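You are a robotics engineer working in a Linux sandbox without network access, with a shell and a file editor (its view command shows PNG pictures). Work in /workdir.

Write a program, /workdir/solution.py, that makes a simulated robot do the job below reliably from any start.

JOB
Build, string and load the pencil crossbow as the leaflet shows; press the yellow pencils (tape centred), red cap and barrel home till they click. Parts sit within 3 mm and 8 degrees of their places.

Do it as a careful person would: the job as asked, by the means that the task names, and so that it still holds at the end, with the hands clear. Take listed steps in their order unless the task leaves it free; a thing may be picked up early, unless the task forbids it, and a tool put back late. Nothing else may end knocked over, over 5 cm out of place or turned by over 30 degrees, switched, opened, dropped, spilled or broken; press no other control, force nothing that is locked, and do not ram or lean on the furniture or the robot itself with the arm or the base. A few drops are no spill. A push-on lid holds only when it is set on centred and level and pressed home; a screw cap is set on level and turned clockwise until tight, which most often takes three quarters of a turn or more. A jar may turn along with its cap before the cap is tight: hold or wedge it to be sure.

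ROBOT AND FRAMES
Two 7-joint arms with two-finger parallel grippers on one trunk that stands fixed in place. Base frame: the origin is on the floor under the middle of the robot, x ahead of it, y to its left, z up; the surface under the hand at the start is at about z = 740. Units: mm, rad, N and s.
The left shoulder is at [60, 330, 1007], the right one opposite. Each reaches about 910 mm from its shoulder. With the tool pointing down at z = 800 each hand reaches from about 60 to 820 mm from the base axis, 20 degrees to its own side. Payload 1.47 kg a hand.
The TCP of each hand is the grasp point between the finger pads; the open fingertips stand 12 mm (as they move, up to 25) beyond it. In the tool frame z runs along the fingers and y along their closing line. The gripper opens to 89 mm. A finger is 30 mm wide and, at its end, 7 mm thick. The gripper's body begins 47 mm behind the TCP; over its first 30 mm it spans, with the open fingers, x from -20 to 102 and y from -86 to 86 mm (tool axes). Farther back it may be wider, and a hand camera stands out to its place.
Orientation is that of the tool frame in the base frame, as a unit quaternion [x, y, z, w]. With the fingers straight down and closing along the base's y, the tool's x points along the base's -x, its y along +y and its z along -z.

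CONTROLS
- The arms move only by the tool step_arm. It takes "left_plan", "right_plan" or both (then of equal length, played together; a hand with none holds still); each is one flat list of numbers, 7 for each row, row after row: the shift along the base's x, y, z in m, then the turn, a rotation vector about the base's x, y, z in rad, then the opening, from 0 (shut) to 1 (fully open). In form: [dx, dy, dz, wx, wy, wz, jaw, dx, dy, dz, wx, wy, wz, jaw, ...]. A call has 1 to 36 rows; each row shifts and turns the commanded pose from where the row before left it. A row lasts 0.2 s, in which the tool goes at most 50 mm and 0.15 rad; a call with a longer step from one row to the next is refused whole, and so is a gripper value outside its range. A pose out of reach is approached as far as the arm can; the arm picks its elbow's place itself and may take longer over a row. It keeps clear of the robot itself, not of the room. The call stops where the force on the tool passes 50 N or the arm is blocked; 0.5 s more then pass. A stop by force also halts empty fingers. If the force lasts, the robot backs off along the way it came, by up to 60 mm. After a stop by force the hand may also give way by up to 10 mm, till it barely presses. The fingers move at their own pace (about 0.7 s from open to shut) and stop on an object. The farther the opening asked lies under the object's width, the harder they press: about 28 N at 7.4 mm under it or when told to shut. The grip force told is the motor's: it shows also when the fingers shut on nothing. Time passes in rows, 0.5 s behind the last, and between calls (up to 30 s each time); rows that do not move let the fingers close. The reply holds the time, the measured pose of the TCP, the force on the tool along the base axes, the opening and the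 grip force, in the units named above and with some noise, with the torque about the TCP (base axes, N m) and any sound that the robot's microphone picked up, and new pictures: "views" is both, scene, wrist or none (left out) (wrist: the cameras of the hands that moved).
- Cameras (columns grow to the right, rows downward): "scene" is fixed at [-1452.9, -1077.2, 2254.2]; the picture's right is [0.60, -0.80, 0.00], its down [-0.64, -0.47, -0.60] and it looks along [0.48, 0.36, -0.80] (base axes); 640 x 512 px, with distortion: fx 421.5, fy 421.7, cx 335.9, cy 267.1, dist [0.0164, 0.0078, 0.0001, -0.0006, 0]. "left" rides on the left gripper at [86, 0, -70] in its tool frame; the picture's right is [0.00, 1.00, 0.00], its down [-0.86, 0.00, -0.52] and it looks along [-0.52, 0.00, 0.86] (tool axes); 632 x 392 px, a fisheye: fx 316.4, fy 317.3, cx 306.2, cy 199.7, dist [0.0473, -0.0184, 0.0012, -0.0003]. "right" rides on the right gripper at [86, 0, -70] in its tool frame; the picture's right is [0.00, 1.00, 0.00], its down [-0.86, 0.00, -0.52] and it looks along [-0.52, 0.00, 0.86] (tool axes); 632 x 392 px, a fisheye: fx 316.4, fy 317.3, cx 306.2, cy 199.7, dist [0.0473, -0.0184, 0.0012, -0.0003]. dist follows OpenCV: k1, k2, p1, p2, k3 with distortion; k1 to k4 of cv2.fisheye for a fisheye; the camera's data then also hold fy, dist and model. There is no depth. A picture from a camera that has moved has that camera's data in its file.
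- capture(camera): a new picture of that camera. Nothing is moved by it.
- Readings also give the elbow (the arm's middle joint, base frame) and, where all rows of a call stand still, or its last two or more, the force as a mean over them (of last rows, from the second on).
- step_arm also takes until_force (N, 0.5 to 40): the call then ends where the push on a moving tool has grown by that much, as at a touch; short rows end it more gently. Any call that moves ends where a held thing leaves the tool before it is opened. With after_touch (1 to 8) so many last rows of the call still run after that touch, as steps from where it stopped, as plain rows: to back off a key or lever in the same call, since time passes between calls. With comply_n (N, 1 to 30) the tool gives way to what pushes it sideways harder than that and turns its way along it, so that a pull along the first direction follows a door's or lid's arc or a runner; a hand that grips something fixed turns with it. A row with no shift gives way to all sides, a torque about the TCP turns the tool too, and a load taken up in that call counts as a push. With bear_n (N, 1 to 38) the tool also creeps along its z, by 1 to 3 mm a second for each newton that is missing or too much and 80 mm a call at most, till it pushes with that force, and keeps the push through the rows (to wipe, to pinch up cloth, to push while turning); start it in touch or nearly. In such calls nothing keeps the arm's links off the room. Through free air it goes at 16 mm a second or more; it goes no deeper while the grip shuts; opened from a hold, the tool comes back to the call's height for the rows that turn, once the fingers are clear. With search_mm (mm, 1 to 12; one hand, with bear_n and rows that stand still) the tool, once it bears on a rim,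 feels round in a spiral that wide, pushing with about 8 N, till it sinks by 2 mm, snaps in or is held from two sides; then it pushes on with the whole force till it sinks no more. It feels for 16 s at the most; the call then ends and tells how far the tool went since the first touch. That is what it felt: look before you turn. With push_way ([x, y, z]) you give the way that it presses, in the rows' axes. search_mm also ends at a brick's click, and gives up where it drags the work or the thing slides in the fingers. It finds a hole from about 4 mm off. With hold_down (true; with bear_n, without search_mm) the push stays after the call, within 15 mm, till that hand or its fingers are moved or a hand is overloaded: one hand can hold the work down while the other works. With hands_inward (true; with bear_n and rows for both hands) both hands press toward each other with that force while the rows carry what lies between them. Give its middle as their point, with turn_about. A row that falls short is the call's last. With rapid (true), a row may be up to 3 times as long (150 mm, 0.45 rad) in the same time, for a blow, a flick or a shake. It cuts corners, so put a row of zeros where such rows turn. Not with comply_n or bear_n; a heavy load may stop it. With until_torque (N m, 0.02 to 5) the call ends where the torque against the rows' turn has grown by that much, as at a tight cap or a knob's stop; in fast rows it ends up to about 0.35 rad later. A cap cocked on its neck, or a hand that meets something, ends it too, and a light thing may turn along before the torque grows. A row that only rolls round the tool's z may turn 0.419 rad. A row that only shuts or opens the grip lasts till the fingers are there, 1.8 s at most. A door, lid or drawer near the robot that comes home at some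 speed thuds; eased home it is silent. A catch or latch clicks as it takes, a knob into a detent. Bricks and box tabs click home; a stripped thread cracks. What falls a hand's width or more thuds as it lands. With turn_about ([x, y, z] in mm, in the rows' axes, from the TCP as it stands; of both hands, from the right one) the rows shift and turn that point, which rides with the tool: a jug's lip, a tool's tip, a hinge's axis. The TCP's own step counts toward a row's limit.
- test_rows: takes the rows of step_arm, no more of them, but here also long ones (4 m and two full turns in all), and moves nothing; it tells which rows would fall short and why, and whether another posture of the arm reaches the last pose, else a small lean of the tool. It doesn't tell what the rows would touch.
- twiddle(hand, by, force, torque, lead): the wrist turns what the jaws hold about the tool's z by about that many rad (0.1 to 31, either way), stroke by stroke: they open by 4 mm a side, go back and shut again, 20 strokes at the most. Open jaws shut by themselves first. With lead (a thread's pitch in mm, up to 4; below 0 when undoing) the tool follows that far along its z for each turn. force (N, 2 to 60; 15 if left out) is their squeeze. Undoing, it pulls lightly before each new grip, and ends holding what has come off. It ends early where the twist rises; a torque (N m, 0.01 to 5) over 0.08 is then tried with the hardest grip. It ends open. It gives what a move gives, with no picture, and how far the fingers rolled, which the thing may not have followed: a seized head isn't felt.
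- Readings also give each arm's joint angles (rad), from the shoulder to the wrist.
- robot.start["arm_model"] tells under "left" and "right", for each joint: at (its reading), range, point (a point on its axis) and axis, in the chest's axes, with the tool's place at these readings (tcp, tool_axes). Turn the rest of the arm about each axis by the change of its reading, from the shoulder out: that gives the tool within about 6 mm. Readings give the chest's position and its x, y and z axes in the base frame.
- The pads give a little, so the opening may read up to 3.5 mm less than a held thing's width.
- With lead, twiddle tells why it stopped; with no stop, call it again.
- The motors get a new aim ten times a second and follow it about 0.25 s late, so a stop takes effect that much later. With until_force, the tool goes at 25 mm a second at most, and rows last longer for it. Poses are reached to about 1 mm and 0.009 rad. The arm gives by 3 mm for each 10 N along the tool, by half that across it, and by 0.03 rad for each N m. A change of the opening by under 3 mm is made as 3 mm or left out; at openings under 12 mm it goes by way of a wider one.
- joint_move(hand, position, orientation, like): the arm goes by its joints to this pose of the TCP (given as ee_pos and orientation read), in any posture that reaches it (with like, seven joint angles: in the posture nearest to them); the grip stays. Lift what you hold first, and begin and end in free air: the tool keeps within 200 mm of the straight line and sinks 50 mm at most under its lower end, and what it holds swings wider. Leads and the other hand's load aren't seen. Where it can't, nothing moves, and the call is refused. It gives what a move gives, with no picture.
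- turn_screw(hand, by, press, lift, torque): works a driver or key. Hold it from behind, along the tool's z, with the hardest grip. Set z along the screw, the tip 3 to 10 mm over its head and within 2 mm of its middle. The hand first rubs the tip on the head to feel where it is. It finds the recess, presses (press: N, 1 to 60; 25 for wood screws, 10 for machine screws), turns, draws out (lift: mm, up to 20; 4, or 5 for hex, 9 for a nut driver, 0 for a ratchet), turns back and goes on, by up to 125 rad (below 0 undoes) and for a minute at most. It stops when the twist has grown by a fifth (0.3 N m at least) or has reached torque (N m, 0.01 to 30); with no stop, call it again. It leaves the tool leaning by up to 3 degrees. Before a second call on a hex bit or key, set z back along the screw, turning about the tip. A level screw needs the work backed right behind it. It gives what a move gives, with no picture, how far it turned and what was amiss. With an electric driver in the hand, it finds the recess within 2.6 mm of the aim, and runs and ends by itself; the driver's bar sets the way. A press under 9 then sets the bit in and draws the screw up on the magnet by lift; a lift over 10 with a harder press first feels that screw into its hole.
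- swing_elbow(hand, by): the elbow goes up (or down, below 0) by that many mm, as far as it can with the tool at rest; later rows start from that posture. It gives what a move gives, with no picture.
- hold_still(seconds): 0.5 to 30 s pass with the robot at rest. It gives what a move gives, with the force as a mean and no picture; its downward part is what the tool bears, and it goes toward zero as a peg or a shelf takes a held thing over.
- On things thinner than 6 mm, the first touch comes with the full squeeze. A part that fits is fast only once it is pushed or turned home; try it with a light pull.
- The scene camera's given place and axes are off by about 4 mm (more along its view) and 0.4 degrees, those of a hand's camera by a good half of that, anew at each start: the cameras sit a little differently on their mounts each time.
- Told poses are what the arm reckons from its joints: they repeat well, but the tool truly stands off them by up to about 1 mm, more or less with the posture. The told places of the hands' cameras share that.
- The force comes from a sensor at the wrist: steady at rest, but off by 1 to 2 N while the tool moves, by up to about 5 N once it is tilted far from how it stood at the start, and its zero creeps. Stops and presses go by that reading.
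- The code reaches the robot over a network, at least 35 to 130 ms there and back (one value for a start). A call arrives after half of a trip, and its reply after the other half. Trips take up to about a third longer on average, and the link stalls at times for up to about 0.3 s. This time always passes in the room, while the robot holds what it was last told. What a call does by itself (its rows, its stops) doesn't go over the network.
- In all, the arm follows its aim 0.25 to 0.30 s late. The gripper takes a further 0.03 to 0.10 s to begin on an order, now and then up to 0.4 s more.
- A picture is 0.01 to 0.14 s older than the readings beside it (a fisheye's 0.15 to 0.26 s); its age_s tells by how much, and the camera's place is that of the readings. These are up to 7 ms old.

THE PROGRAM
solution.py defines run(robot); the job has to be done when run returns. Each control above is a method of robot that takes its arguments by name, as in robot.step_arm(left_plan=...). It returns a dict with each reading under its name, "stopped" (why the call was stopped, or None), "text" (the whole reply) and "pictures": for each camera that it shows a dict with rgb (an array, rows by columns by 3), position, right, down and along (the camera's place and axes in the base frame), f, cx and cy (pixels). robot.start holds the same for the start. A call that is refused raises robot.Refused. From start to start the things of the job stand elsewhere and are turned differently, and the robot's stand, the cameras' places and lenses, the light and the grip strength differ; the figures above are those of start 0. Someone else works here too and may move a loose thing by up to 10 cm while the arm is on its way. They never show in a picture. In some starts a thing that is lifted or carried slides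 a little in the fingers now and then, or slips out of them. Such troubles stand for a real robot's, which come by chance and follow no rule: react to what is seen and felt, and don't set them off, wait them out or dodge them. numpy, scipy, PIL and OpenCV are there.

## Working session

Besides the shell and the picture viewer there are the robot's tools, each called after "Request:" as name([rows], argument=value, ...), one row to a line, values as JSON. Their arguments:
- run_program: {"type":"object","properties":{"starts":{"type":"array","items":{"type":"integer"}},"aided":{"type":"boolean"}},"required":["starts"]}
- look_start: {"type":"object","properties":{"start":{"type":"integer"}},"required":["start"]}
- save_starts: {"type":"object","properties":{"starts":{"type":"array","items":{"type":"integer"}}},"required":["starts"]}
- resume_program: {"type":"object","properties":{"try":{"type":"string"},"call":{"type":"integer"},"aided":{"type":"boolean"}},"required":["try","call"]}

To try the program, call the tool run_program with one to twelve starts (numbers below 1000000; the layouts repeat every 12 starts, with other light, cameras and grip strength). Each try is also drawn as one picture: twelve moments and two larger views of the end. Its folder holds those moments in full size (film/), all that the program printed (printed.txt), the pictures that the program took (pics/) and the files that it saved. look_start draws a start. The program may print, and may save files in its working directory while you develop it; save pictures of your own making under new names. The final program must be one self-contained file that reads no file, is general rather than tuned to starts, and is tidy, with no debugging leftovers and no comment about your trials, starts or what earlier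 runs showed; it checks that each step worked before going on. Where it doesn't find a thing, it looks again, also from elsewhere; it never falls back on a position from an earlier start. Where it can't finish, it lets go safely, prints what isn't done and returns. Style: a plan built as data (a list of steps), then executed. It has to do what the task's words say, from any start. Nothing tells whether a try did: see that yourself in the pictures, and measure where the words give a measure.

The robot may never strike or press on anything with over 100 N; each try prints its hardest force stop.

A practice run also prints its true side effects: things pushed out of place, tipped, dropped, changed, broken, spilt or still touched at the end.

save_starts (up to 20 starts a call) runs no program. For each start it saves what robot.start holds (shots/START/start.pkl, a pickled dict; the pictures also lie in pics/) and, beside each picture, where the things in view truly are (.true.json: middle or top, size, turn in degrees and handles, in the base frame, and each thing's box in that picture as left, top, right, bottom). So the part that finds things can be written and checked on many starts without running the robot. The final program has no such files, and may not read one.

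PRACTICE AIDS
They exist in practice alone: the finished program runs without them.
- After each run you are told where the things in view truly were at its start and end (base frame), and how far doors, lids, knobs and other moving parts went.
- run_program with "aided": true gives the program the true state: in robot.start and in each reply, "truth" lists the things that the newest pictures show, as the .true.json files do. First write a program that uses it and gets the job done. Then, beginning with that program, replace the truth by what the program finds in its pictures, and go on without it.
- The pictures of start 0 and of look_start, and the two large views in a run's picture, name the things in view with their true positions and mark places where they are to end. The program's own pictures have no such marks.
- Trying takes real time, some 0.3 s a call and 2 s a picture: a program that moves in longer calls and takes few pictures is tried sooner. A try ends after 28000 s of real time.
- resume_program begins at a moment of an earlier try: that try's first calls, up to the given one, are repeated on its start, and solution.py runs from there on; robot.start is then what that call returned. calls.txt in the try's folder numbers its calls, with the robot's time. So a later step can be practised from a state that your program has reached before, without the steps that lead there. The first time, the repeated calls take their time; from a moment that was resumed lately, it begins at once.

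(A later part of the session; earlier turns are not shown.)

```bash
cd /workdir && cat src/f_cell.py && cat mk.py ed.py
```

```text
# ---------------------------------------------------------------- knowing the table, and getting about over it

# x, y, z and yaw of the hands' views of the whole table
SURVEY = {"left": [(330, 400, 990, 36), (560, 400, 1045, 32), (560, 130, 1045, 2), (330, 130, 990, 0)],
          "right": [(330, -340, 990, -26), (560, -340, 1045, -25), (560, -100, 1045, 0), (330, -80, 990, 0)]}
# Views of one point: turn and lean of the hand, then the point's polar angle, side angle and distance from the camera
CALIBRATION = [(0, 0, 20, 0, 200), (0, 25, 25, 0, 170), (55, 0, 30, 20, 150), (115, 0, 35, -15, 150), (175, 0, 35, 10, 150)]
CLOSE_UP = [(0, 0, 18, -28, 165), (0, 0, 18, 28, 165), (0, 0, 40, 0, 165)]
ROD_VIEWS = [(0, 0, 24, -22, 195), (0, 0, 24, 22, 195)]
CHECK_VIEWS = [(0, 0, 22, -25, 160), (0, 0, 22, 25, 160)]
SEARCH_ORDER = ("saddle", "cap", "tip", "yellow", "green", "barrel", "dart", "peg", "band")
# Margins round the boards, along x and y: where the parts are laid out, and where the table ends
LAID_OUT, TABLE_TOP = (-15, 200, -130, 60), (-25, 260, -170, 120)
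WALL = 305.0  # from the middle of the rack to the wall on its left, at the least
SLIDING = (5, 5, 0.01, 1e-4, 1e-4, 0.04)


def around(point, reach):
    return point[0] - reach, point[0] + reach, point[1] - reach, point[1] + reach


def lifted(hand, T, z):
    """A tool pose brought up to a height, and in toward the shoulder as far as the arm's reach asks."""
    T = raised(T, max(z - T[2, 3], 0))
    wrist = apply(T, [0, 0, -WRIST]) - SHOULDER[hand]
    excess = np.linalg.norm(wrist[:2]) - np.sqrt(max((REACH - 8) ** 2 - wrist[2] ** 2, 0))
    return shift(*-unit(wrist[:2]) * max(excess, 0)) @ T


class Cell:
    """What is known of the things on the table: the furniture, the loose parts and those that are built in."""

    def __init__(self, robot, kinds):
        self.rig = Rig(robot)
        self.arms = self.rig.arms
        self.kinds = kinds
        self.furniture, self.built, self.loose = {}, {}, []
        self.decoys, self.spoilt = [], []
        self.surveys = self.misses = self.attempt = self.clicks = 0
        self.holder = self.combed = self.unverified = None

    def bodies(self, without=()):
        return [b for b in [*self.furniture.values(), *self.built.values(), *self.loose] if b not in without]

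    def jig(self):
        return self.furniture["jig"].T

    def move_furniture(self, kind, T):
        log("      moved", kind, rel(self.furniture[kind].T, T))
        for part in self.built.values() if kind == "jig" else ():
            part.T = T @ inverse(self.jig()) @ part.T
        self.furniture[kind].T = T

    # ------------------------------------------------------------ free room

    def room(self, arm, T, opening, limit=12.0, load=None, without=(), alone=False):
        """How far the hand at a pose, with its load, is from all else, up to a limit. Alone, it has no other hand to mind."""
        obstacles, other = self.bodies(without), self.rig.other(arm)
        wall = self.furniture["rack"].T[1, 3] + WALL if "rack" in self.furniture else np.inf
        if not alone:
            obstacles += [Body(shape, other.tool()) for shape in hand_shapes(other.opening())]
        for mover in [Body(shape, T) for shape in hand_shapes(opening)] + ([Body(load.shape, T @ load.T)] if load else []):
            limit = min(clearance(mover, obstacles, limit), wall - apply(mover.T, mover.shape.corners)[:, 1].max())
            if limit < 0:
                break
        return limit

    def free(self, arm, poses, margin):
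        """Whether the hand can go through poses, keeping as much of a margin as it has at their ends."""
        def room(T):
            return self.room(arm, T, arm.opening(), margin, arm.load)

        least = min(room(arm.tool()), max(room(poses[-1]), 1.0)) - 1
        return all(room(T) > least for T in poses)

    # ------------------------------------------------------------ travel

    def follow(self, arm, path, margin=14, **pace):
        """Goes along straight legs, if they are free and in reach. Tells whether it got to their end."""
        if not self.free(arm, between(arm.stances(path), 12, 0.1), margin) or not arm.reaches(path):
            return False
        arm.move(*path, rest=2, **pace)
        self.check_load(arm)
        return arm.at(path[-1])

    def glide(self, arm, target):
        here = arm.tool()
        near = apart(here, target)[0] < 200 or arm.load
        low = max(here[2, 3], target[2, 3], TABLE + 80)
        paths = [[lifted(arm.hand, here, z), lifted(arm.hand, target, z), target] for z in low + np.array([0, 20, 40, 70, 110])]
        return any(self.follow(arm, path) for path in [[target]] * bool(near) + paths)

    def swing(self, arm, target):
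        for z in TABLE + np.array([140, 210, 290]):
            start, end = lifted(arm.hand, arm.tool(), z), lifted(arm.hand, target, z)
            joints = arm.chain.posture(end)
            if joints is None:
                continue
            if not arm.at(start):
                arm.move(start)
                self.check_load(arm)
            if self.free(arm, [arm.chain.forward(q)[0] for q in np.linspace(arm.joints(), joints, 40)], 25):
                arrived = arm.swing(end, joints)
                self.check_load(arm)
                if arrived:
                    return self.follow(arm, [target])
        return False

    def travel(self, arm, target, opening=None):
        """Takes a hand through free air to a pose: by the joints where it is far, but low down with a load."""
        other = self.rig.other(arm)
        if self.holder is None and target is not PARK[arm.hand]:
            self.park(other)
        if opening is not None and opening < arm.jaw and self.room(arm, arm.tool(), opening) > 3:
            arm.set_jaw(opening)
        distance, degrees = apart(arm.tool(), target)
        ways = [self.glide, self.swing] if arm.load or distance < 250 and degrees < 45 else [self.swing, self.glide]
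        if not any(way(arm, target) for way in ways):
            log("   no direct way", stance(arm.tool()), stance(target))
            if not self.swing(arm, PARK[arm.hand]) or not any(way(arm, target) for way in ways):
                self.misses += 1
                raise Failure(f"the {arm.hand} hand found no way to its aim")
        if opening is not None:
            arm.set_jaw(opening)

    def park(self, arm):
        if not arm.at(PARK[arm.hand]):
            self.travel(arm, PARK[arm.hand])

    def check_load(self, arm):
        """Where the load has left the fingers, notes where to look for it."""
        if arm.load and arm.opening() < 0.5 * arm.width:
            part, arm.load = Part(arm.load.kind, arm.tool() @ arm.load.T), None
            part.T = raised(part.T, TABLE + 15 - part.middle()[2])
            self.loose.append(part)
            raise Failure(f"the {part.kind} slipped out of the fingers")

    # ------------------------------------------------------------ looking

    def viewpoint(self, arm, point, yaw, lean, polar, side, distance):
        """A tool pose that is free and in reach, from which the camera sees a point as nearly as it can the way asked."""
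        ray = unit([-np.sin(np.radians(polar)), np.tan(np.radians(side)), np.cos(np.radians(polar))])
        for farther, more in sorted(itertools.product((0, 20, 45), (0, 10, 20, 30)), key=sum):
            R = leaning(yaw, arm.bearing(point), lean + more)
            T = shift(*point - apply(R, arm.mount.place()[:3, 3] + (distance + farther) * ray)) @ R
            if self.room(arm, T, FULL_OPENING, 16) > 15 and self.room(arm, T, arm.jaw, 5) > 4 and arm.chain.posture(T) is not None:
                return T
        return None

    def inspect(self, arm, point, wishes, yaws=None):
        """Pictures of a point. After a miss they are taken from another side."""
        if self.holder is None:
            self.park(self.rig.other(arm))
        side = 1 if arm.hand == "left" else -1
        if yaws is None:
            yaws = arm.bearing(point) + 180 + np.array([0, 110, -110, 55, -55, 150, -150])
            if np.linalg.norm(arm.tool()[:3, 3] - point) < 150:
                yaws = np.r_[stance(arm.tool())[6], yaws]
        choices = ([self.viewpoint(arm, point, yaw + side * wish[0], *wish[1:]) for wish in wishes] for yaw in np.roll(yaws, -self.misses))
        best = []
        for poses in choices:
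            best = max(best, [T for T in poses if T is not None], key=len)
            if len(best) == len(wishes):
                break
        if not best:
            raise Failure("a place can't be seen from anywhere")
        views = []
        for T in best:
            self.travel(arm, T, FULL_OPENING)
            views.append(arm.look())
        return views

    def refit(self, kind, views, screens=(), reach=3):
        """Finds a piece of furniture again near where it was. Tells whether it was there."""
        known = self.furniture[kind]
        body, screens = Part(kind, known.T, SLIDING), self.bodies([known]) + list(screens)
        align(body, views, grid(reach, reach, 0), screens, most=400)
        fit([body], views, (4, 3, 2, 1.5), screens)
        log("      refit", kind, round(body.score, 2), round(body.support))
        if body.score > 0.42 and body.support > 40:
            self.move_furniture(kind, body.T)
            return True
        return False

    def survey(self):
        """Looks over the whole table, and finds the furniture and the parts that are missing."""
        views = []
        for hand, places in SURVEY.items():
            for x, y, z, yaw in places:
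                self.travel(self.arms[hand], shift(x, y, z) @ turn(EZ, yaw) @ DOWN, FULL_OPENING)
                views.append(self.arms[hand].look())
            learn_wood(views[-len(places):])
        for kind in BOARDS + ("leaflet",):
            if kind not in self.furniture:
                self.furniture[kind] = find_furniture(kind, views, self.bodies())
                log("   furniture", kind, self.furniture[kind].middle(), round(heading(self.furniture[kind].T[:3, 0]), 1), round(self.furniture[kind].score, 2))
            elif kind in BOARDS and not self.refit(kind, views, reach=8):
                self.move_furniture(kind, find_furniture(kind, views, [b for b in self.furniture.values() if b.kind != kind]).T)
        if not self.surveys:
            self.calibrate()
            for kind in BOARDS[1:]:
                self.refit(kind, views)
        self.spot_parts(views)
        self.surveys += 1

    def calibrate(self):
        point, views = apply(self.jig(), [-10, 0, 55]), []
        for hand, side in (("right", -1), ("left", 1)):
            arm = self.arms[hand]
            views += self.inspect(arm, point, CALIBRATION, [arm.bearing(point) + side * a for a in (30, 50, 75)])
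        jig = calibrate(Part("jig", self.jig(), ON_TABLE), views)
        log("   calibrated", round(jig.score, 2), [arm.mount.error for arm in self.arms.values()])
        if jig.score < 0.6 or any(np.abs(arm.mount.error / Mount.SPREAD).max() > 5 for arm in self.arms.values()):
            self.furniture = {}
            for arm in self.arms.values():
                arm.mount.error = np.zeros_like(Mount.SPREAD)
            raise Failure("the jig was not made out")
        self.move_furniture("jig", jig.T)

    def span(self, boards, margins):
        """The least and most x, and then y, of some boards with margins around them."""
        corners = np.vstack([apply(self.furniture[board].T, SHAPES[board].corners) for board in boards])
        return np.c_[corners.min(0), corners.max(0)][:2].ravel() + margins

    def spot_parts(self, views):
        """Looks for the parts that are missing: at first where they are laid out, later all over the table."""
        for kind in SEARCH_ORDER:
            area, heights = self.span(BOARDS, TABLE_TOP), (25, 17, 5, 33, 45, 57, 69)
            if not self.surveys:
                area, heights = (self.span(["rack"], 0), [25]) if kind in RODS else (self.span(BOARDS, LAID_OUT), [17])
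            for _ in range(self.kinds.count(kind) - sum(part.kind == kind for part in self.bodies())):
                known = self.bodies() + [d for d in self.decoys if d.kind == kind][-3:]
                spots = sight(kind, views, area, known, heights, 8 if COLOURS[kind] == "rough" else 3 if self.surveys else 1)
                part = identify(kind, spots, views, self.bodies(), False)
                self.loose += [part] if part else []

    def make_out(self, guess, views, reach):
        """The part at or near a guess in close pictures, or None."""
        known, spot = self.bodies([guess]) + [arm.load for arm in self.arms.values() if arm.load], guess.spot()
        area = np.clip(around(spot[:3, 3], reach), *self.span(BOARDS, TABLE_TOP).reshape(2, 2).repeat(2, 0).T) + [-4, 4, -4, 4]
        spots = sight(guess.kind, views, area, known, range(5, 76, 7))
        if guess.colour in HUES and guess.kind not in RODS:
            spots = [focused(sighted, guess.colour, views) for sighted in spots]
        if not spots or guess.colour == "rough" and apart(spots[0], spot)[0] > 5:
            spots.append(spot)
        part = identify(guess.kind, spots, views, known, True, guess.T)
        least = LEAST_MERIT[guess.kind] - 0.03 * min(self.misses, 4)
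        return part if part and part.convincing() and part.merit > least else None

    def study(self, guess, arm):
        """Takes a close look at a loose part, and at those next to it. Gives the part as it truly lies, or None."""
        for _ in range(3):
            point = guess.middle()
            if guess.kind in RODS:
                aslant = sorted(heading(guess.T[:3, 0]) + np.arange(45, 360, 90), key=lambda yaw: -abs(wrap(yaw - arm.bearing(point))))
                views = self.inspect(arm, point, ROD_VIEWS, aslant)
            else:
                views = self.inspect(arm, point, CLOSE_UP)
            for kind in BOARDS:
                if gap(guess, self.furniture[kind], 40) < 40:
                    self.refit(kind, views)
            part = self.make_out(guess, views, 18)
            if part is None or part.merit < LEAST_MERIT[part.kind] + 0.12:
                part = max(filter(None, [part, self.make_out(guess, views, 140)]), key=lambda part: part.merit, default=None)
            self.loose.remove(guess)
            if part is None:
                self.decoys.append(guess)
                self.misses += 1
                return None
            self.loose.append(part)
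            if np.linalg.norm(part.middle() - point) < 30:
                break
            guess = part
        for other in [other for other in self.loose if other is not part and gap(part, other, 26) < 26]:
            seen = self.make_out(other, views, 12) or other
            other.T, other.score = seen.T, seen.score
            if gap(part, other, 0) < -3:
                self.loose.remove(other)
        log("   studied", part.kind, part.middle(), "tilt", round(angle(part.T[:3, 2], EZ), 1), "yaw", round(heading(part.T[:3, 0]), 1), round(part.score, 2), TRUTH(part))
        return part

    def locate(self, kind, hands, near, besides=None):
        """A loose part of a kind, freshly studied: the one nearest to a point."""
        for _ in range(7):
            guesses = [part for part in self.loose if part.kind == kind and part is not besides]
            if not guesses:
                self.survey()
                continue
            guess = min(guesses, key=lambda part: np.linalg.norm(part.middle() - near))
            part = self.study(guess, self.handiest(guess.middle(), hands))
            if part:
                return part
        raise Failure(f"no {kind} was found")

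    def handiest(self, point, hands=HANDS):
        """The arm that reaches a point best, those named being preferred."""
        return self.arms[min(HANDS, key=lambda h: np.linalg.norm((point - SHOULDER[h])[:2]) - 250 * (h in hands))]
"""mk.py final | mk.py [STOP_AT [MAX_CALLS]] [extra.py ...] -> solution.py"""
import sys,glob,re
parts=[open(f).read().strip('\n') for f in sorted(glob.glob('/workdir/src/*.py'))]
args=sys.argv[1:]
if args==['final']:
    text='\n\n\n'.join(parts)+'\n'
    text=re.sub(r'(?m)^\s*?log\(.*\n','',text) if False else ''.join(l for l in text.splitlines(True) if not l.lstrip().startswith('log('))
    text=text.replace(' as refusal:',':')
else:
    nums=[int(a) for a in args if a.isdigit()]+[None]*2
    text='\n\n\n'.join(parts+[f'STOP_AT={nums[0] or 99}; MAX_CALLS={nums[1] or 9000}',open('/workdir/hx.py').read()]+[open(a).read() for a in args if not a.isdigit()])+'\n'
compile(text,'s','exec')
open('/workdir/solution.py','w').write(text)
def sub(f,a,b,n=1):
    import glob
    f=glob.glob(f'/workdir/src/{f}*.py')[0]; s=open(f).read()
    assert s.count(a)>=1,(f,a)
    assert n==0 or s.count(a)==n,(f,a,s.count(a))
    open(f,'w').write(s.replace(a,b))
def block(f,start,end,new):
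    import glob
    f=glob.glob(f'/workdir/src/{f}*.py')[0]; s=open(f).read()
    i=s.index(start); j=s.index(end,i+1) if end else len(s)
    open(f,'w').write(s[:i]+new+s[j:])
```

```bash
cd /workdir && for s in 145 150 153 155; do echo == $s; grep -n -B6 -A1 "does not go down" runs/031_start$s/log.txt | cut -c1-220; done; grep -h "lowered" runs/031_start*/log.txt | awk '{print}' | cut -c1-100 | grep touch | head -60
```

```text
== 145
195- 379    last look [ 0.28 -0.03 -0.   -0.01  0.01  0.03] 0.82 0.78
196- 386    picked [ 1.   -0.04 -0.62  0.34  0.12  0.09] opening 34.4 width 34.2 force [ 0.3 -0.4  0.5]
197- 392       refit jig 0.79 332
198- 392       moved jig [ 0.38 -0.76 -0.   -0.   -0.    0.02]
199- 392    in hand [ 1.03 -0.04  0.    0.01 -0.08 -0.01] 0.74 slid [ 0.79 -0.05  0.23  0.01 -0.61 -0.  ] 0.75 ERR [-0.22 -0.74 -1.05] true yaw -91.0 tilt 1
200- 399    lowered [-0.07 -0.06  3.63 -0.33 -0.25 -0.43] touch
201: 399 FAILURE the cap does not go down into its seat lay
202- 399 STEP lay cap 1 458.6
== 150
196- 365    last look [ 0.39  0.23  0.    0.01 -0.01  0.19] 0.73 0.75
197- 372    picked [ 0.44  0.16 -0.3   0.1  -0.35  0.42] opening 34.3 width 34.2 force [0.4 0.7 0.2]
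198- 378       refit jig 0.75 502
199- 378       moved jig [-0.61 -0.14 -0.   -0.    0.   -0.02]
200- 378    in hand [ 0.6   0.06  0.   -0.    0.02  0.02] 0.6 slid [-0.07  0.07 -0.39 -0.01 -1.32  0.  ] 0.65 ERR [-0.27 -0.83  0.72] true yaw -91.0 tilt 0
201- 385    lowered [ 0.43 -0.01  5.31  0.07  0.26  0.03] touch
202: 385 FAILURE the cap does not go down into its seat lay
203- 385 STEP lay cap 1 490.9
--
278- 557    last look [ 0.04  0.5   0.01  0.1  -0.16 -0.17] 0.68 0.82
279- 564    picked [ 0.43  0.46 -0.35  0.15 -0.28 -0.19] opening 34.3 width 34.2 force [0.4 0.1 0.5]
280- 570       refit jig 0.73 516
281- 570       moved jig [-0.11  0.02  0.   -0.    0.    0.05]
282- 570    in hand [ 1.76  0.09 -0.02 -0.01  0.14  0.04] 0.63 slid [-0.12  0.09 -2.04  0.01  1.03  0.04] 0.66 ERR [ 0.22 -1.94  2.6 ] true yaw -91.0 tilt 1
283- 577    lowered [ 0.17  0.25  7.02  0.15 -0.34 -0.13] touch
284: 577 FAILURE the cap does not go down into its seat lay
285- 577 STEP lay cap 3 742.1
== 153
84-  93    last look [ 0.71  0.17  0.    0.03 -0.01 -0.06] 0.81 0.7
85- 100    picked [ 0.11  0.21 -0.86  0.16 -0.02 -0.29] opening 28.1 width 28 force [ 0.  -0.1 -0.2]
86- 106       refit jig 0.78 776
87- 106       moved jig [-0.3   0.06  0.    0.    0.   -0.01]
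88- 106    in hand [-0.3   0.04 -0.17 -0.   -0.12 -0.  ] 0.58 slid [-1.8   0.09 -2.08 -0.01 -0.43  0.  ] 0.7 ERR [ 0.33 -0.56  0.65] true yaw 97.0 tilt 0
89- 113    lowered [ 0.23  0.21  3.99  0.07 -0.22  0.16] touch
90: 113 FAILURE the saddle does not go down into its seat lay
91- 113 STEP lay saddle 1 154.1
== 155
189- 352    last look [-0.6  -0.35  0.    0.01 -0.03  0.  ] 0.72 0.7
190- 359    picked [ 0.15 -0.08  0.23 -0.23  0.1  -0.03] opening 34.4 width 34.2 force [-0.3  0.2  0.6]
191- 365       refit jig 0.74 332
192- 365       moved jig [ 0.43 -0.66 -0.   -0.   -0.    0.01]
193- 365    in hand [-0.09 -0.04 -0.12  0.    0.1   0.03] 0.65 slid [ 0.41 -0.06 -1.03  0.    0.34  0.05] 0.66 ERR [-0.38 -0.14  1.41] true yaw -90.0 tilt 0
194- 372    lowered [-0.07 -0.21  4.37  0.1  -0.18  0.26] touch
195: 372 FAILURE the cap does not go down into its seat lay
196- 372 STEP lay cap 1 448.6
 116    lowered [ 0.17  0.12 -0.36  0.33  0.08  0.35] touch
 162    lowered [ 0.88  0.02 -0.27  0.1   0.01 -0.22] touch
 231    lowered [-0.28  0.12 -0.62  0.21  0.03  0.09] touch
 388    lowered [ 0.13 -0.1   1.43  0.08 -0.34 -0.17] touch
 738    lowered [-0.41 -0.22  0.03 -0.1   0.06  0.  ] touch
 801    lowered [-0.15  0.08 -0.2  -0.01  0.14  0.1 ] touch
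 974    lowered [ 0.47  0.38 -0.93 -0.25 -0.06  0.32] touch
 117    lowered [-0.27  0.51  2.79  0.22  0.39 -0.  ] touch
 229    lowered [-0.73 -0.7  -0.38 -0.02  0.17 -0.1 ] touch
 305    lowered [ 0.12 -0.76 -0.15 -0.01  0.12  0.27] touch
 399    lowered [-0.07 -0.06  3.63 -0.33 -0.25 -0.43] touch
 409    lowered [-0.16  0.71 -0.53  0.08 -0.08 -0.  ] touch
 460    lowered [ 0.2   0.2   0.79  0.09 -0.05 -0.01] touch
 812    lowered [ 0.11 -0.73 -0.03  0.   -0.   -0.11] touch
 867    lowered [ 0.33  0.29  0.61  0.07 -0.07 -0.05] touch
1033    lowered [-0.26  0.35 -0.15  0.01 -0.11  0.04] touch
 114    lowered [ 0.12 -0.06  0.23 -0.17  0.1  -0.21] touch
 160    lowered [-0.2   0.22 -0.08 -0.11 -0.39  0.16] touch
 222    lowered [-0.17  0.18 -0.21  0.22 -0.29  0.01] touch
 319    lowered [-0.16  0.1  -0.14 -0.15 -0.34  0.05] touch
 409    lowered [ 0.07  0.44  1.22  0.08 -0.05  0.27] touch
 653    lowered [-0.15 -0.77  0.22  0.22  0.4  -0.22] touch
 788    lowered [-7.18 -0.45 -7.89  0.03  0.    0.03] touch
 846    lowered [ 0.08 -0.11  0.77 -0.32 -0.01  0.03] touch
1014    lowered [ 0.82 -0.65  0.3  -0.03 -0.36  0.06] touch
1089    lowered [-0.18  0.15  1.11  0.11  0.12  0.23] touch
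1223    lowered [ 0.68  0.03  0.34 -0.08 -0.35  0.16] touch
 118    lowered [ 0.08  0.19 -0.05 -0.31  0.12  0.28] touch
 164    lowered [ 0.4  -0.65  0.43 -0.11  0.21 -0.19] touch
 294    lowered [ 0.3  -0.04 -0.98 -0.09 -0.09  0.14] touch
 333    lowered [-0.08 -0.01 -0.41  0.02  0.17 -0.13] touch
 386    lowered [-0.17  0.17  1.63  0.41  0.06  0.35] touch
 735    lowered [-0.46 -0.12  1.5   0.    0.    0.  ] touch
 791    lowered [-0.58  0.33  0.7   0.26 -0.52  0.21] touch
1003    lowered [ 0.67  0.13  0.33  0.25 -0.05  0.03] touch
 118    lowered [-0.03 -0.5   3.38 -0.07 -0.05 -0.1 ] touch
 164    lowered [-0.2   0.76 -0.44 -0.   -0.16  0.05] touch
 231    lowered [ 0.66  0.46 -0.52  0.21  0.29  0.18] touch
 383    lowered [-0.29 -0.06  1.65  0.01 -0.49  0.08] touch
 776    lowered [ 1.3  -0.14 -0.36 -0.34  0.36  0.04] touch
 832    lowered [ 0.59  0.26  0.44  0.16  0.03 -0.36] touch
 999    lowered [-0.04  0.32  0.33  0.    0.    0.22] touch
 115    lowered [-0.02  0.19  3.3   0.22 -0.13  0.02] touch
 228    lowered [ 0.54 -0.76 -0.36  0.1   0.22 -0.35] touch
 288    lowered [-0.59 -0.01  0.01 -0.24  0.33  0.34] touch
 413    lowered [-0.04  0.7   1.31 -0.1  -0.03  0.11] touch
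 656    lowered [ 0.15 -0.26  0.28 -0.05  0.35 -0.3 ] touch
 799    lowered [-0.58  0.01 -0.68  0.02  0.12 -0.12] touch
 851    lowered [-0.    0.72 -0.58  0.24  0.09 -0.19] touch
1022    lowered [-0.34  0.29  0.06 -0.21  0.15  0.32] touch
 120    lowered [ 0.09  0.1   3.27 -0.02 -0.1  -0.42] touch
 160    lowered [-0.01 -0.36 -0.2  -0.13  0.2  -0.18] touch
 289    lowered [-0.37  0.39  0.07 -0.25 -0.08  0.08] touch
 385    lowered [ 0.43 -0.01  5.31  0.07  0.26  0.03] touch
 395    lowered [-0.52  0.44  1.27 -0.    0.16  0.  ] touch
 506    lowered [ 0.08  0.87  1.55 -0.25  0.05 -0.02] touch
 577    lowered [ 0.17  0.25  7.02  0.15 -0.34 -0.13] touch
 583    lowered [-0.01 -0.19  2.21 -0.08  0.08 -0.  ] touch
 666    lowered [-0.11 -0.15  0.79  0.17  0.15 -0.16] touch
1021    lowered [ 0.42  0.07 -0.16  0.    0.    0.  ] touch
```

```bash
cd /workdir && cat src/b_models.py | head -130; cat lg.sh
```

```text
# ---------------------------------------------------------------- the parts, the jig and the hand

TABLE = 740.0
BOARD = 9.0
JIG_TOP = 26.0
RACK_RESTS = [(x, y, 7.5, 23.3) for x in (-80, -40, 0, 40) for y in (-40, 60)] + [
    (80, 45, 7.5, 23.7), (80, 95, 7.5, 23.7), (80, -94.4, 9.3, 23.1), (80, -20, 5, 26.5)]
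TRAY_RESTS = [(-43, -121.5, 6.5, 19.4), (-43, 121.5, 6.5, 19.4)]


def prism(outline, y0, y1):
    """An outline of (x, z) pairs, drawn out along y."""
    return np.array([[x, y, z] for x, z in outline for y in (y0, y1)], float)


def swapped(pieces, order):
    return [p[:, order] for p in pieces]


def sleeve(length, outer, inner, bottom=None):
    """A square tube along x with a chamfered mouth; with a bottom, its -x end is shut."""
    def wall(out, hole, half):
        rear = [(-length, hole + 1.1), (1.1 - length, hole)] if bottom is None else [(-length, hole)]
        return prism([(-length, out), (length, out), (length, hole + 1.1), (length - 1.1, hole)] + rear, -half, half)

    pieces = mirrored([wall(outer[1], inner[1], outer[0])], 2)
    pieces += mirrored(swapped([wall(outer[0], inner[0], outer[1])], [0, 2, 1]), 1)
    return pieces + ([] if bottom is None else [box(-length, bottom, -inner[0], inner[0], -inner[1], inner[1])])


def jig_shape():
    """Its origin is on the table under the saddle, and x points the way the crossbow shoots."""
    rim = prism([(14.5, 48), (18.5, 48), (18.5, 52.5), (15.65, 52.5), (14.5, 51.35)], -18.5, 18.5)
    clip = prism([(8.65, 53), (11.9, 53), (11.9, 59.8), (10.35, 59.8), (8.65, 57)], 30.3, 38.1)
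    pieces = [box(-165, 75, -87.5, 87.5, 0, 26.1), box(-18.5, 18.5, -18.5, 18.5, 26.1, 48),
              box(24.8, 56.1, -8.9, 8.9, 26.1, 67.7), box(-91.4, -81.6, -12.4, 12.4, 26.1, 60)]
    sides = [box(-11.9, 11.9, 30.3, 38.1, 26.1, 53), box(-91.4, -81.6, 8.8, 12.4, 60, 65.7)]
    return Shape(pieces + mirrored([rim], 0) + mirrored(swapped([rim], [1, 0, 2]) + sides + mirrored([clip], 0), 1))


def board_shape(rests):
    """A board with rests on it, each given as x, y, half width and height."""
    return Shape([box(-110, 110, -150, 150, 0, BOARD)] +
                 [box(x - half, x + half, y - 3.2, y + 3.2, BOARD, top) for x, y, half, top in rests])


def saddle_shape():
    return Shape([box(-14, 14, -14, 14, 0, 5)] + mirrored(mirrored([box(9, 14, 9, 14, 5, 19.5)], 0), 1), 1.2)


def cap_shape():
    side = [box(-17.1, 17.1, 14.85, 17.1, 0, 5.9), box(8.5, 20.55, 4.6, 7.4, 9.2, 16.2),
            box(43.4, 55.2, 4.6, 7.4, 9.2, 16.2), box(5.8, 8.5, 2.5, 7.4, 9.2, 16.2)]
    side += mirrored([box(14.55, 17.1, 9.1, 14.85, 0, 5.9)], 0)
    return Shape([box(-17.1, 17.1, -17.1, 17.1, 5.9, 9.2), box(17.1, 55.2, -7.4, 7.4, 5.9, 9.2)] + mirrored(side, 1), 1.2)


def peg_shape():
    upper = prism([(-44.2, 20.75), (-7.5, 18.8), (20, 18.4), (27.7, 16.9), (27.7, 14.3), (21.6, 12.25),
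                   (-7.5, 12.25), (-44.2, 18.5)], -4.65, 4.65)
    lower = upper * [1, 1, -1] + [0, 0, 24.5]
    return Shape(sleeve(12.8, (10.85, 6.1), (8.45, 3.8), -9.9) + [upper, lower, box(-5.4, 4.8, -5.75, 5.75, 6.1, 20.4)], 1.2)


def tip_shape():
    upright = shift(-5.45) @ turn(EY, -90)
    pin = [apply(upright, rod([(6.7, 2.8), (21.15, 2.8)])), apply(upright, rod([(17.7, 3.6), (19.9, 3.6)]))]
    return Shape(sleeve(11.5, (11.5, 6.7), (8.45, 3.8), -9.15) + pin, 1.2)


SHAPES = {
    "jig": jig_shape(),
    "rack": board_shape(RACK_RESTS),
    "tray": board_shape(TRAY_RESTS),
    "label": Shape([box(13, 99, -144, -130, BOARD - 1, BOARD)]),
    "leaflet": Shape([prism([(0, 0), (147, 264), (294, 0)], -211.3, 211.3)]),
    "saddle": saddle_shape(),
    "cap": cap_shape(),
    "band": Shape(sleeve(7.1, (10.9, 6.1), (8.4, 3.8)), 1.0),
    "peg": peg_shape(),
    "tip": tip_shape(),
    "yellow": Shape([rod([(-87.5, 4), (87.5, 4)], 6), rod([(-14, 4.02), (14, 4.02)], 6)]),
    "green": Shape([rod([(-87.5, 4), (87.5, 4)], 6)]),
    "barrel": Shape([rod([(-40, 3.95), (40, 3.95)], 16)]),
    "dart": Shape([rod([(-79.7, 1.45), (0, 1.45)]), rod([(0, 5.95), (11.9, 5.95), (14.3, 4.9), (16.7, 3.1)], 16)], 1.2),
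}
SYMMETRIES = {kind: [np.eye(4)] for kind in SHAPES}
SYMMETRIES["saddle"] = [turn(EZ, a) for a in (0, 90, 180, 270)]
SYMMETRIES["band"] = [np.eye(4)] + [turn(axis, 180) for axis in (EX, EY, EZ)]
SYMMETRIES["yellow"] = SYMMETRIES["green"] = SYMMETRIES["barrel"] = [np.eye(4), turn(EZ, 180)]


def fingertip(opening):
    """How far the fingertips stand beyond the TCP."""
    return np.interp(opening, [0, 13, 22, 31, 45, 67, 89], [24.6, 25.3, 25.1, 25.0, 23.4, 19.5, 12.2])


@functools.lru_cache(None)
def fingers_at(opening):
    gap, end = opening / 2, fingertip(opening)
    plate = [(s * x, z) for s in (-1, 1) for x, z in ((16, end - 45), (16, end - 2.3), (13.7, end))]
    pad = [(s * x, z) for s in (-1, 1) for x, z in ((14.6, end - 39), (14.6, end - 3.4), (12.3, end - 1.1))]
    return Shape(mirrored([prism(plate, gap + 1.9, gap + 6.75), prism(pad, gap, gap + 1.9)], 1))


def fingers(opening):
    return fingers_at(round(2 * max(opening, 0)) / 2)


@functools.lru_cache(None)
def knuckles(opening):
    """The fingers' parts behind their plates."""
    gap, end = opening / 2, fingertip(opening)
    return Shape(mirrored([box(-10.5, 10.5, gap + 6.75, gap + 11.5, end - 45, end - 9), box(-17, 17, 0, gap + 28, -47, end - 45)], 1), 3)


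@functools.lru_cache(None)
def palm(opening):
    """The gripper's body with its camera and the wrist, a little larger than they are."""
    wide = 65 + 0.27 * opening
    return Shape([box(-24, 24, -wide, wide, -77, -45), box(-44, 44, -wide, wide, -150, -75), box(24, 108, -24, 24, -107, -45),
                  apply(turn(EY, 90), rod([(150, 57), (290, 57)], 8))], 8)


def hand_shapes(opening):
    return [fingers(opening), knuckles(round(opening)), palm(30 * np.ceil(opening / 30))]
#!/bin/bash
# lg.sh run_start [from [to]] : condensed log
awk -v a=${2:-0} -v b=${3:-99999} '($1+0>=a && $1+0<=b) || $1!~/^[0-9]+$/' /workdir/runs/$1/log.txt | grep -v -E "${SKIP:- sight | fit | refit | moved | slide |CHECKPOINT}" | sed -E 's/ +/ /g; s/\[ /[/g; s/ \]/]/g' | cut -c1-${W:-190}
```

```bash
cd /workdir && grep -H "verify.*green" runs/031_start*/log.txt | sed -E 's/ +/ /g; s/\[ /[/g; s/runs.031_start//; s/.log.txt//' | cut -c1-170
```

```text
144: 301 verify first green pencil [0.01 -0.1 0.17 0. 0.01 -0.19] [0.88, 0.88] [2.27, 2.27] ERR [0.77 -0.27 -0.02] true yaw -94.0 tilt 0
144: 343 verify second green pencil [0.28 0.15 0.2 0. 0.04 -0.22] [0.88, 0.88] [2.09, 2.09] ERR [0.57 -0.03 0.01] true yaw -94.0 tilt 1
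144: 349 verify first green pencil [0.07 -0.06 0.13 0. 0.05 -0.19] [0.86, 0.86] [2.03, 2.03] ERR [0.64 -0.39 -0.06] true yaw -94.0 tilt 0
144: 403 verify first green pencil [-0.24 -0.21 0.19 0. -0.12 -0.41] [0.82, 0.82] [1.9, 1.9] ERR [-0.23 -0.8 -0. ] true yaw -94.0 tilt 0
144: 409 verify second green pencil [0.11 0. 0.31 0. -0.06 -0.4 ] [0.84, 0.84] [1.9, 1.91] ERR [-0.34 -0.69 0.11] true yaw -94.0 tilt 0
145: 314 verify first green pencil [-0.15 -0.78 0.2 0. 0.09 0.19] [0.89, 0.88] [2.21, 2.21] ERR [0.6 0.37 0.02] true yaw -91.0 tilt 0
145: 356 verify second green pencil [0.14 -0.24 0.31 0. 0.13 0.18] [0.89, 0.89] [2.09, 2.09] ERR [0. -0.11 0.12] true yaw -91.0 tilt 0
145: 362 verify first green pencil [-0.22 -0.47 0.17 0. 0.14 0.23] [0.85, 0.85] [2.0, 2.0] ERR [0.01 0.16 -0.01] true yaw -91.0 tilt 0
145: 429 verify first green pencil [-0.04 -0.43 -0.09 -0. 0.15 0.25] [0.78, 0.79] [1.88, 1.9] ERR [-0.83 -0.04 -0.28] true yaw -91.0 tilt 0
145: 435 verify second green pencil [0.51 -0.14 0.2 -0. 0.07 0.27] [0.83, 0.83] [1.91, 1.91] ERR [-1.11 -0.35 0.01] true yaw -91.0 tilt 0
145: 475 verify first green pencil [-0.53 -0.44 0.18 0. -0.11 0.12] [0.84, 0.84] [1.95, 1.95] ERR [-0.58 -0.12 -0. ] true yaw -91.0 tilt 0
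145: 481 verify second green pencil [-0.08 -0.33 0.42 0. -0.17 0.09] [0.82, 0.82] [1.92, 1.92] ERR [0.06 -0.45 0.24] true yaw -91.0 tilt 0
146: 328 verify first green pencil [-1.43 -0.09 0.2 0. 0.02 0.03] [0.87, 0.87] [2.2, 2.2] ERR [-0.35 -0.58 0.01] true yaw -92.0 tilt 0
146: 370 verify second green pencil [-1.41 0.01 0.24 0. 0.1 0.23] [0.86, 0.86] [2.06, 2.06] ERR [0.47 -0.17 0.04] true yaw -92.0 tilt 0
146: 376 verify first green pencil [-1.32 -0.16 0.25 -0. 0.13 0.22] [0.82, 0.82] [1.98, 1.98] ERR [-0.36 -0.68 0.06] true yaw -92.0 tilt 0
146: 424 verify first green pencil [-1.41 -0.22 0.14 -0. 0.08 0.21] [0.88, 0.88] [1.98, 1.98] ERR [-0.4 -0.02 -0.05] true yaw -92.0 tilt 0
146: 430 verify second green pencil [-1.4 0.07 0.28 0. 0.13 0.29] [0.88, 0.88] [2.02, 2.02] ERR [0.47 0.37 0.09] true yaw -92.0 tilt 0
147: 303 verify first green pencil [-0.09 -0.29 0.19 0. 0.05 0.06] [0.87, 0.87] [2.16, 2.16] ERR [-0.25 0.29 -0.01] true yaw -76.0 tilt 0
147: 342 verify second green pencil [-0.24 -0.22 0.26 0. 0.16 -0.02] [0.77, 0.77] [1.95, 1.95] ERR [-0.21 0.62 0.05] true yaw -76.0 tilt 0
147: 348 verify first green pencil [-0.05 -0.06 0.19 -0. 0.05 -0.18] [0.71, 0.71] [1.86, 1.86] ERR [0.09 0.53 -0.01] true yaw -76.0 tilt 0
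147: 401 verify first green pencil [-0.08 0.08 0.21 0. 0.12 -0.14] [0.87, 0.88] [1.96, 1.96] ERR [0.24 0.85 0.01] true yaw -76.0 tilt 0
147: 407 verify second green pencil [-0.14 -0.28 0.29 0. 0.16 0.03] [0.76, 0.76] [1.92, 1.92] ERR [-0.25 0.64 0.09] true yaw -76.0 tilt 0
148: 298 verify first green pencil [0.58 0.28 0.2 0. 0.07 -0.24] [0.91, 0.91] [2.26, 2.26] ERR [0.74 0.64 0. ] true yaw -95.0 tilt 0
148: 338 verify second green pencil [-0.1 0.21 0.22 0. 0.15 0.06] [0.83, 0.83] [2.03, 2.03] ERR [0.44 -0.09 0.02] true yaw -95.0 tilt 0
148: 344 verify first green pencil [1.37 0.16 0.33 -0. 0.21 -0.01] [0.8, 0.8] [1.94, 2.0] ERR [0.79 -0.23 0.12] true yaw -95.0 tilt 0
148: 398 verify first green pencil [0.55 0.04 0.26 -0. 0.03 -0.02] [0.82, 0.82] [1.83, 1.83] ERR [0.52 0.34 0.06] true yaw -95.0 tilt 0
148: 404 verify second green pencil [-0.4 0.17 0.31 0. -0.03 0.06] [0.79, 0.78] [1.83, 1.83] ERR [0.24 0.02 0.11] true yaw -95.0 tilt 0
149: 297 verify first green pencil [-1.13 -0.03 0.16 0. 0.02 0.27] [0.89, 0.88] [2.29, 2.29] ERR [0.21 1.15 -0.04] true yaw -89.0 tilt 0
149: 334 verify second green pencil [0.18 0.2 0.32 0. 0.14 0.2 ] [0.89, 0.89] [2.12, 2.12] ERR [0.02 0.77 0.12] true yaw -89.0 tilt 0
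149: 340 verify first green pencil [-0.53 -0.03 0.16 0. 0.13 0.29] [0.85, 0.85] [2.06, 2.06] ERR [0.18 0.59 -0.04] true yaw -89.0 tilt 0
149: 384 verify first green pencil [-0.38 -0.03 -0.03 -0. 0.18 0.25] [0.8, 0.8] [1.91, 1.91] ERR [-0.49 0.08 -0.23] true yaw -89.0 tilt 0
149: 390 verify second green pencil [-0.03 0.15 -0.01 -0. 0.07 0.25] [0.81, 0.81] [1.9, 1.9] ERR [-0.82 0.59 -0.21] true yaw -89.0 tilt 0
149: 428 verify first green pencil [-0.2 -0.01 -0.03 -0. 0.4 0.22] [0.83, 0.83] [1.94, 1.94] ERR [-0.2 0.27 -0.23] true yaw -89.0 tilt 0
149: 434 verify second green pencil [0.36 0.16 0.28 0. 0.29 0.24] [0.83, 0.83] [1.92, 1.92] ERR [0.13 0.52 0.08] true yaw -89.0 tilt 0
150: 298 verify first green pencil [-0.36 0.34 0.09 0. 0.04 -0.06] [0.86, 0.86] [2.17, 2.17] ERR [0.42 -0.24 -0.11] true yaw -91.0 tilt 0
150: 340 verify second green pencil [0.19 0.49 0.09 0. 0.14 -0.08] [0.86, 0.86] [2.05, 2.05] ERR [-0.08 -0.59 -0.11] true yaw -91.0 tilt 0
150: 346 verify first green pencil [-0.39 0.21 0.08 -0. 0.2 -0.03] [0.82, 0.83] [1.97, 1.97] ERR [0.3 -0.22 -0.12] true yaw -91.0 tilt 0
150: 415 verify first green pencil [-0.33 0.23 -0.09 -0. 0.09 -0. ] [0.78, 0.78] [1.84, 1.84] ERR [-0.26 -0.83 -0.28] true yaw -91.0 tilt 0
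150: 421 verify second green pencil [0.31 0.46 -0.01 -0. 0.04 0.03] [0.78, 0.78] [1.84, 1.83] ERR [-0.3 -0.8 -0.21] true yaw -91.0 tilt 0
150: 459 verify first green pencil [-0.78 0.1 0.21 0. -0.16 -0.29] [0.84, 0.83] [1.89, 1.89] ERR [-0.03 -0.41 0.01] true yaw -91.0 tilt 0
150: 465 verify second green pencil [-4.69 0.33 0.35 0. -0.14 -0.32] [0.85, 0.84] [1.9, 1.9] ERR [-0.3 3.59 0.15] true yaw -91.0 tilt 0
150: 484 verify first green pencil [-0.54 -0.05 -0.3 -0. 0.21 -0.37] [0.75, 0.75] [1.71, 1.71] ERR [-0.14 -0.3 -0.5 ] true yaw -91.0 tilt 0
150: 523 verify first green pencil [-0.38 0.1 -0.05 -0. 0.05 -0.26] [0.79, 0.79] [1.85, 1.86] ERR [-0.32 -0.25 -0.25] true yaw -91.0 tilt 0
150: 529 verify second green pencil [0.02 0.39 -0.03 -0. -0.03 -0.32] [0.7, 0.69] [1.74, 1.72] ERR [-0.22 -0.65 -0.23] true yaw -91.0 tilt 0
150: 535 verify first green pencil [-0.43 0.11 -0. -0. 0.06 -0.27] [0.77, 0.77] [1.83, 1.84] ERR [-0.15 -0.17 -0.2 ] true yaw -91.0 tilt 0
150: 635 verify first green pencil [-0.19 0.06 -0.11 -0. 0.11 -0.34] [0.78, 0.8] [1.86, 1.88] ERR [-0.43 -0.7 -0.31] true yaw -91.0 tilt 0
150: 641 verify second green pencil [-0.1 0.33 0.06 0. -0.06 -0.3 ] [0.79, 0.79] [1.88, 1.88] ERR [-0.83 -0.66 -0.14] true yaw -91.0 tilt 0
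150: 681 verify first green pencil [-0.7 0.05 0.19 0. -0.23 -0.34] [0.84, 0.84] [1.89, 1.9] ERR [-0.23 -0.57 -0.01] true yaw -91.0 tilt 0
150: 687 verify second green pencil [0.09 0.25 0.25 0. -0.16 -0.36] [0.84, 0.81] [1.9, 1.79] ERR [-0.54 -1.7 0.05] true yaw -91.0 tilt 0
151: 300 verify first green pencil [0.35 0.12 0.16 0. 0.04 -0.03] [0.91, 0.91] [2.25, 2.25] ERR [-0.11 0.31 -0.03] true yaw -85.0 tilt 0
151: 342 verify second green pencil [-0.02 -0.26 0.25 0. 0.11 0.2 ] [0.83, 0.83] [2.05, 2.05] ERR [0.25 0.01 0.06] true yaw -85.0 tilt 0
151: 348 verify first green pencil [0.31 0.22 0.23 0. 0.05 -0.17] [0.77, 0.77] [1.95, 1.95] ERR [0.16 0.43 0.03] true yaw -86.0 tilt 0
151: 397 verify first green pencil [0.14 -0.03 0.35 0. -0.06 -0.35] [0.79, 0.76] [1.83, 1.8] ERR [-0.63 -0.01 0.15] true yaw -86.0 tilt 0
151: 403 verify second green pencil [-0.26 -0.41 0.34 0. -0.02 -0.04] [0.82, 0.81] [1.91, 1.9] ERR [-0.28 -0.34 0.14] true yaw -85.0 tilt 0
152: 291 verify first green pencil [-0.44 -1.07 0.14 0. 0.08 0.06] [0.88, 0.88] [2.23, 2.23] ERR [0.11 -0.1 -0.06] true yaw -97.0 tilt 0
152: 331 verify second green pencil [0.16 -0.43 0.41 0. 0.08 0.03] [0.89, 0.89] [2.08, 2.08] ERR [0.42 0.38 0.21] true yaw -97.0 tilt 3
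152: 337 verify first green pencil [-0.41 -0.78 0.14 0. 0.06 0.11] [0.84, 0.84] [2.03, 2.03] ERR [0.56 -0.09 -0.05] true yaw -97.0 tilt 0
152: 389 verify first green pencil [-0.89 -0.72 0.11 0. -0.09 0.08] [0.81, 0.81] [1.93, 1.93] ERR [-0.08 -0.15 -0.08] true yaw -97.0 tilt 0
152: 395 verify second green pencil [-4.84 -0.44 0.48 0. -0.16 0.07] [0.82, 0.81] [1.86, 1.88] ERR [0.29 4.82 0.28] true yaw -97.0 tilt 3
152: 410 verify first green pencil [-0.81 -0.72 0.16 0. -0.09 0.11] [0.81, 0.81] [1.92, 1.93] ERR [-0.13 -0.14 -0.04] true yaw -97.0 tilt 0
152: 452 verify first green pencil [-0.53 -0.65 0.21 -0. 0.17 0.06] [0.73, 0.73] [1.83, 1.83] ERR [0.18 -0.21 0.02] true yaw -97.0 tilt 0
152: 458 verify second green pencil [0.13 -0.36 0.41 -0. 0.13 0.09] [0.68, 0.68] [1.76, 1.76] ERR [-0.02 0.55 0.22] true yaw -97.0 tilt 3
152: 464 verify first green pencil [-0.44 -0.68 0.14 -0. 0.19 0.09] [0.73, 0.72] [1.84, 1.84] ERR [0.22 0.02 -0.06] true yaw -97.0 tilt 0
152: 517 verify first green pencil [-0.81 -0.68 0.21 0. 0.03 0.07] [0.81, 0.81] [1.92, 1.92] ERR [0.39 -0.12 0.02] true yaw -97.0 tilt 0
152: 523 verify second green pencil [-4.87 -0.4 0.41 0. -0.1 0.07] [0.83, 0.83] [1.89, 1.9] ERR [0.45 4.77 0.22] true yaw -97.0 tilt 3
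152: 538 verify first green pencil [-0.75 -0.72 0.19 0. -0.07 0.07] [0.81, 0.81] [1.95, 1.95] ERR [0.04 -0.15 0. ] true yaw -97.0 tilt 0
152: 580 verify first green pencil [-0.37 0.24 0.16 -0. 0.2 -0.26] [0.72, 0.72] [1.82, 1.82] ERR [0.14 -0.25 -0.03] true yaw -97.0 tilt 0
152: 586 verify second green pencil [0.26 -0.35 0.1 -0. 0.15 0.06] [0.75, 0.74] [1.84, 1.84] ERR [0.04 0.39 -0.1 ] true yaw -97.0 tilt 0
152: 592 verify first green pencil [-0.35 0.24 0.19 -0. 0.19 -0.23] [0.72, 0.72] [1.83, 1.82] ERR [0.16 -0.14 -0. ] true yaw -97.0 tilt 0
152: 645 verify first green pencil [-0.85 0.19 0.26 0. -0.14 -0.2 ] [0.8, 0.8] [1.89, 1.89] ERR [0.04 -0.22 0.07] true yaw -97.0 tilt 0
152: 651 verify second green pencil [-4.74 -0.37 0.34 0. -0.14 0.04] [0.84, 0.84] [1.92, 1.95] ERR [0.52 4.72 0.15] true yaw -97.0 tilt 0
152: 700 verify first green pencil [-0.26 0.2 -0.03 -0. 0.01 -0.13] [0.71, 0.71] [1.7, 1.71] ERR [-0.37 -0.34 -0.22] true yaw -97.0 tilt 0
152: 742 verify first green pencil [0.31 0.28 0.23 -0. 0.25 -0.07] [0.72, 0.71] [1.82, 1.82] ERR [0.11 0.1 0.04] true yaw -97.0 tilt 0
152: 748 verify second green pencil [0.96 -0.07 0.1 -0. 0.2 0.29] [0.71, 0.73] [1.78, 1.83] ERR [0.29 -0.16 -0.09] true yaw -96.0 tilt 0
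152: 754 verify first green pencil [0.02 0.21 0.11 -0. 0.12 0.02] [0.74, 0.73] [1.82, 1.81] ERR [-0.18 0.41 -0.08] true yaw -97.0 tilt 0
152: 803 verify first green pencil [-0.11 0.23 0.33 0. -0.12 -0.01] [0.81, 0.8] [1.89, 1.89] ERR [-0.13 0.3 0.14] true yaw -97.0 tilt 0
152: 809 verify second green pencil [0.68 -0.1 0.29 0. -0.05 0.28] [0.81, 0.8] [1.9, 1.9] ERR [0.02 -0.61 0.1 ] true yaw -96.0 tilt 0
153: 336 verify first green pencil [-0.37 0.3 0.12 0. 0.05 -0.11] [0.89, 0.89] [2.27, 2.27] ERR [0.03 -0.11 -0.07] true yaw -83.0 tilt 0
153: 378 verify second green pencil [-0.23 0.25 0.34 0. 0.13 -0.01] [0.86, 0.86] [2.07, 2.07] ERR [-0.29 -0.13 0.15] true yaw -82.0 tilt 0
153: 384 verify first green pencil [-0.42 0.22 0.27 -0. 0.03 0.05] [0.76, 0.77] [1.95, 1.95] ERR [-0.02 0.14 0.08] true yaw -82.0 tilt 0
153: 438 verify first green pencil [-0.7 0.08 0.31 -0. 0.14 -0.06] [0.81, 0.82] [1.9, 1.91] ERR [-0.46 -0.29 0.13] true yaw -83.0 tilt 0
153: 444 verify second green pencil [-0.54 0.22 0.42 0. 0.01 -0.08] [0.79, 0.79] [1.87, 1.87] ERR [-0.75 -0.76 0.23] true yaw -83.0 tilt 0
154: 332 verify first green pencil [-0.78 -0.13 0.17 0. 0.01 -0.05] [0.87, 0.87] [2.24, 2.24] ERR [0.06 -0.2 -0.03] true yaw -88.0 tilt 0
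154: 374 verify second green pencil [0.05 0.17 0.25 0. 0.16 0. ] [0.87, 0.87] [2.06, 2.06] ERR [-0.05 -0.46 0.04] true yaw -88.0 tilt 0
154: 380 verify first green pencil [-0.76 -0.12 0.17 -0. 0.17 0.07] [0.82, 0.82] [2.01, 2.01] ERR [0.08 -0.32 -0.03] true yaw -88.0 tilt 0
154: 432 verify first green pencil [-1.18 -0.14 0.3 -0. -0.14 0.09] [0.81, 0.8] [1.92, 1.91] ERR [0.03 -0.15 0.1 ] true yaw -88.0 tilt 0
154: 438 verify second green pencil [-0.12 0.07 0.35 0. -0.19 0.05] [0.81, 0.81] [1.9, 1.9] ERR [-0.42 -0.71 0.15] true yaw -88.0 tilt 0
155: 288 verify first green pencil [0.04 0.25 0.24 0. -0.02 -0.03] [0.87, 0.87] [2.22, 2.22] ERR [0.43 -0.69 0.03] true yaw -90.0 tilt 0
155: 329 verify second green pencil [-0.44 0.45 0.25 0. 0.09 -0.11] [0.86, 0.86] [2.06, 2.06] ERR [0.21 -1.53 0.04] true yaw -90.0 tilt 0
155: 335 verify first green pencil [-0.01 0.24 0.22 -0. 0.01 -0.06] [0.84, 0.84] [2.01, 2.01] ERR [0.41 -0.62 0.02] true yaw -90.0 tilt 0
155: 402 verify first green pencil [-0.03 0.01 -0.52 -0. -0.04 -0.15] [0.71, 0.7] [1.79, 1.78] ERR [-0.29 -1.14 -0.73] true yaw -90.0 tilt 0
155: 408 verify second green pencil [-0.29 0.33 -0.36 0. 0.1 -0.19] [0.69, 0.69] [1.73, 1.73] ERR [-0.48 -1.54 -0.57] true yaw -90.0 tilt 0
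155: 448 verify first green pencil [-0.25 0.12 -0.01 0. -0.24 -0.21] [0.81, 0.81] [1.89, 1.89] ERR [0.12 -1.09 -0.22] true yaw -90.0 tilt 0
155: 454 verify second green pencil [-0.82 0.46 0.28 0. -0.13 -0.19] [0.78, 0.78] [1.83, 1.83] ERR [0.07 -1.64 0.07] true yaw -90.0 tilt 0
```

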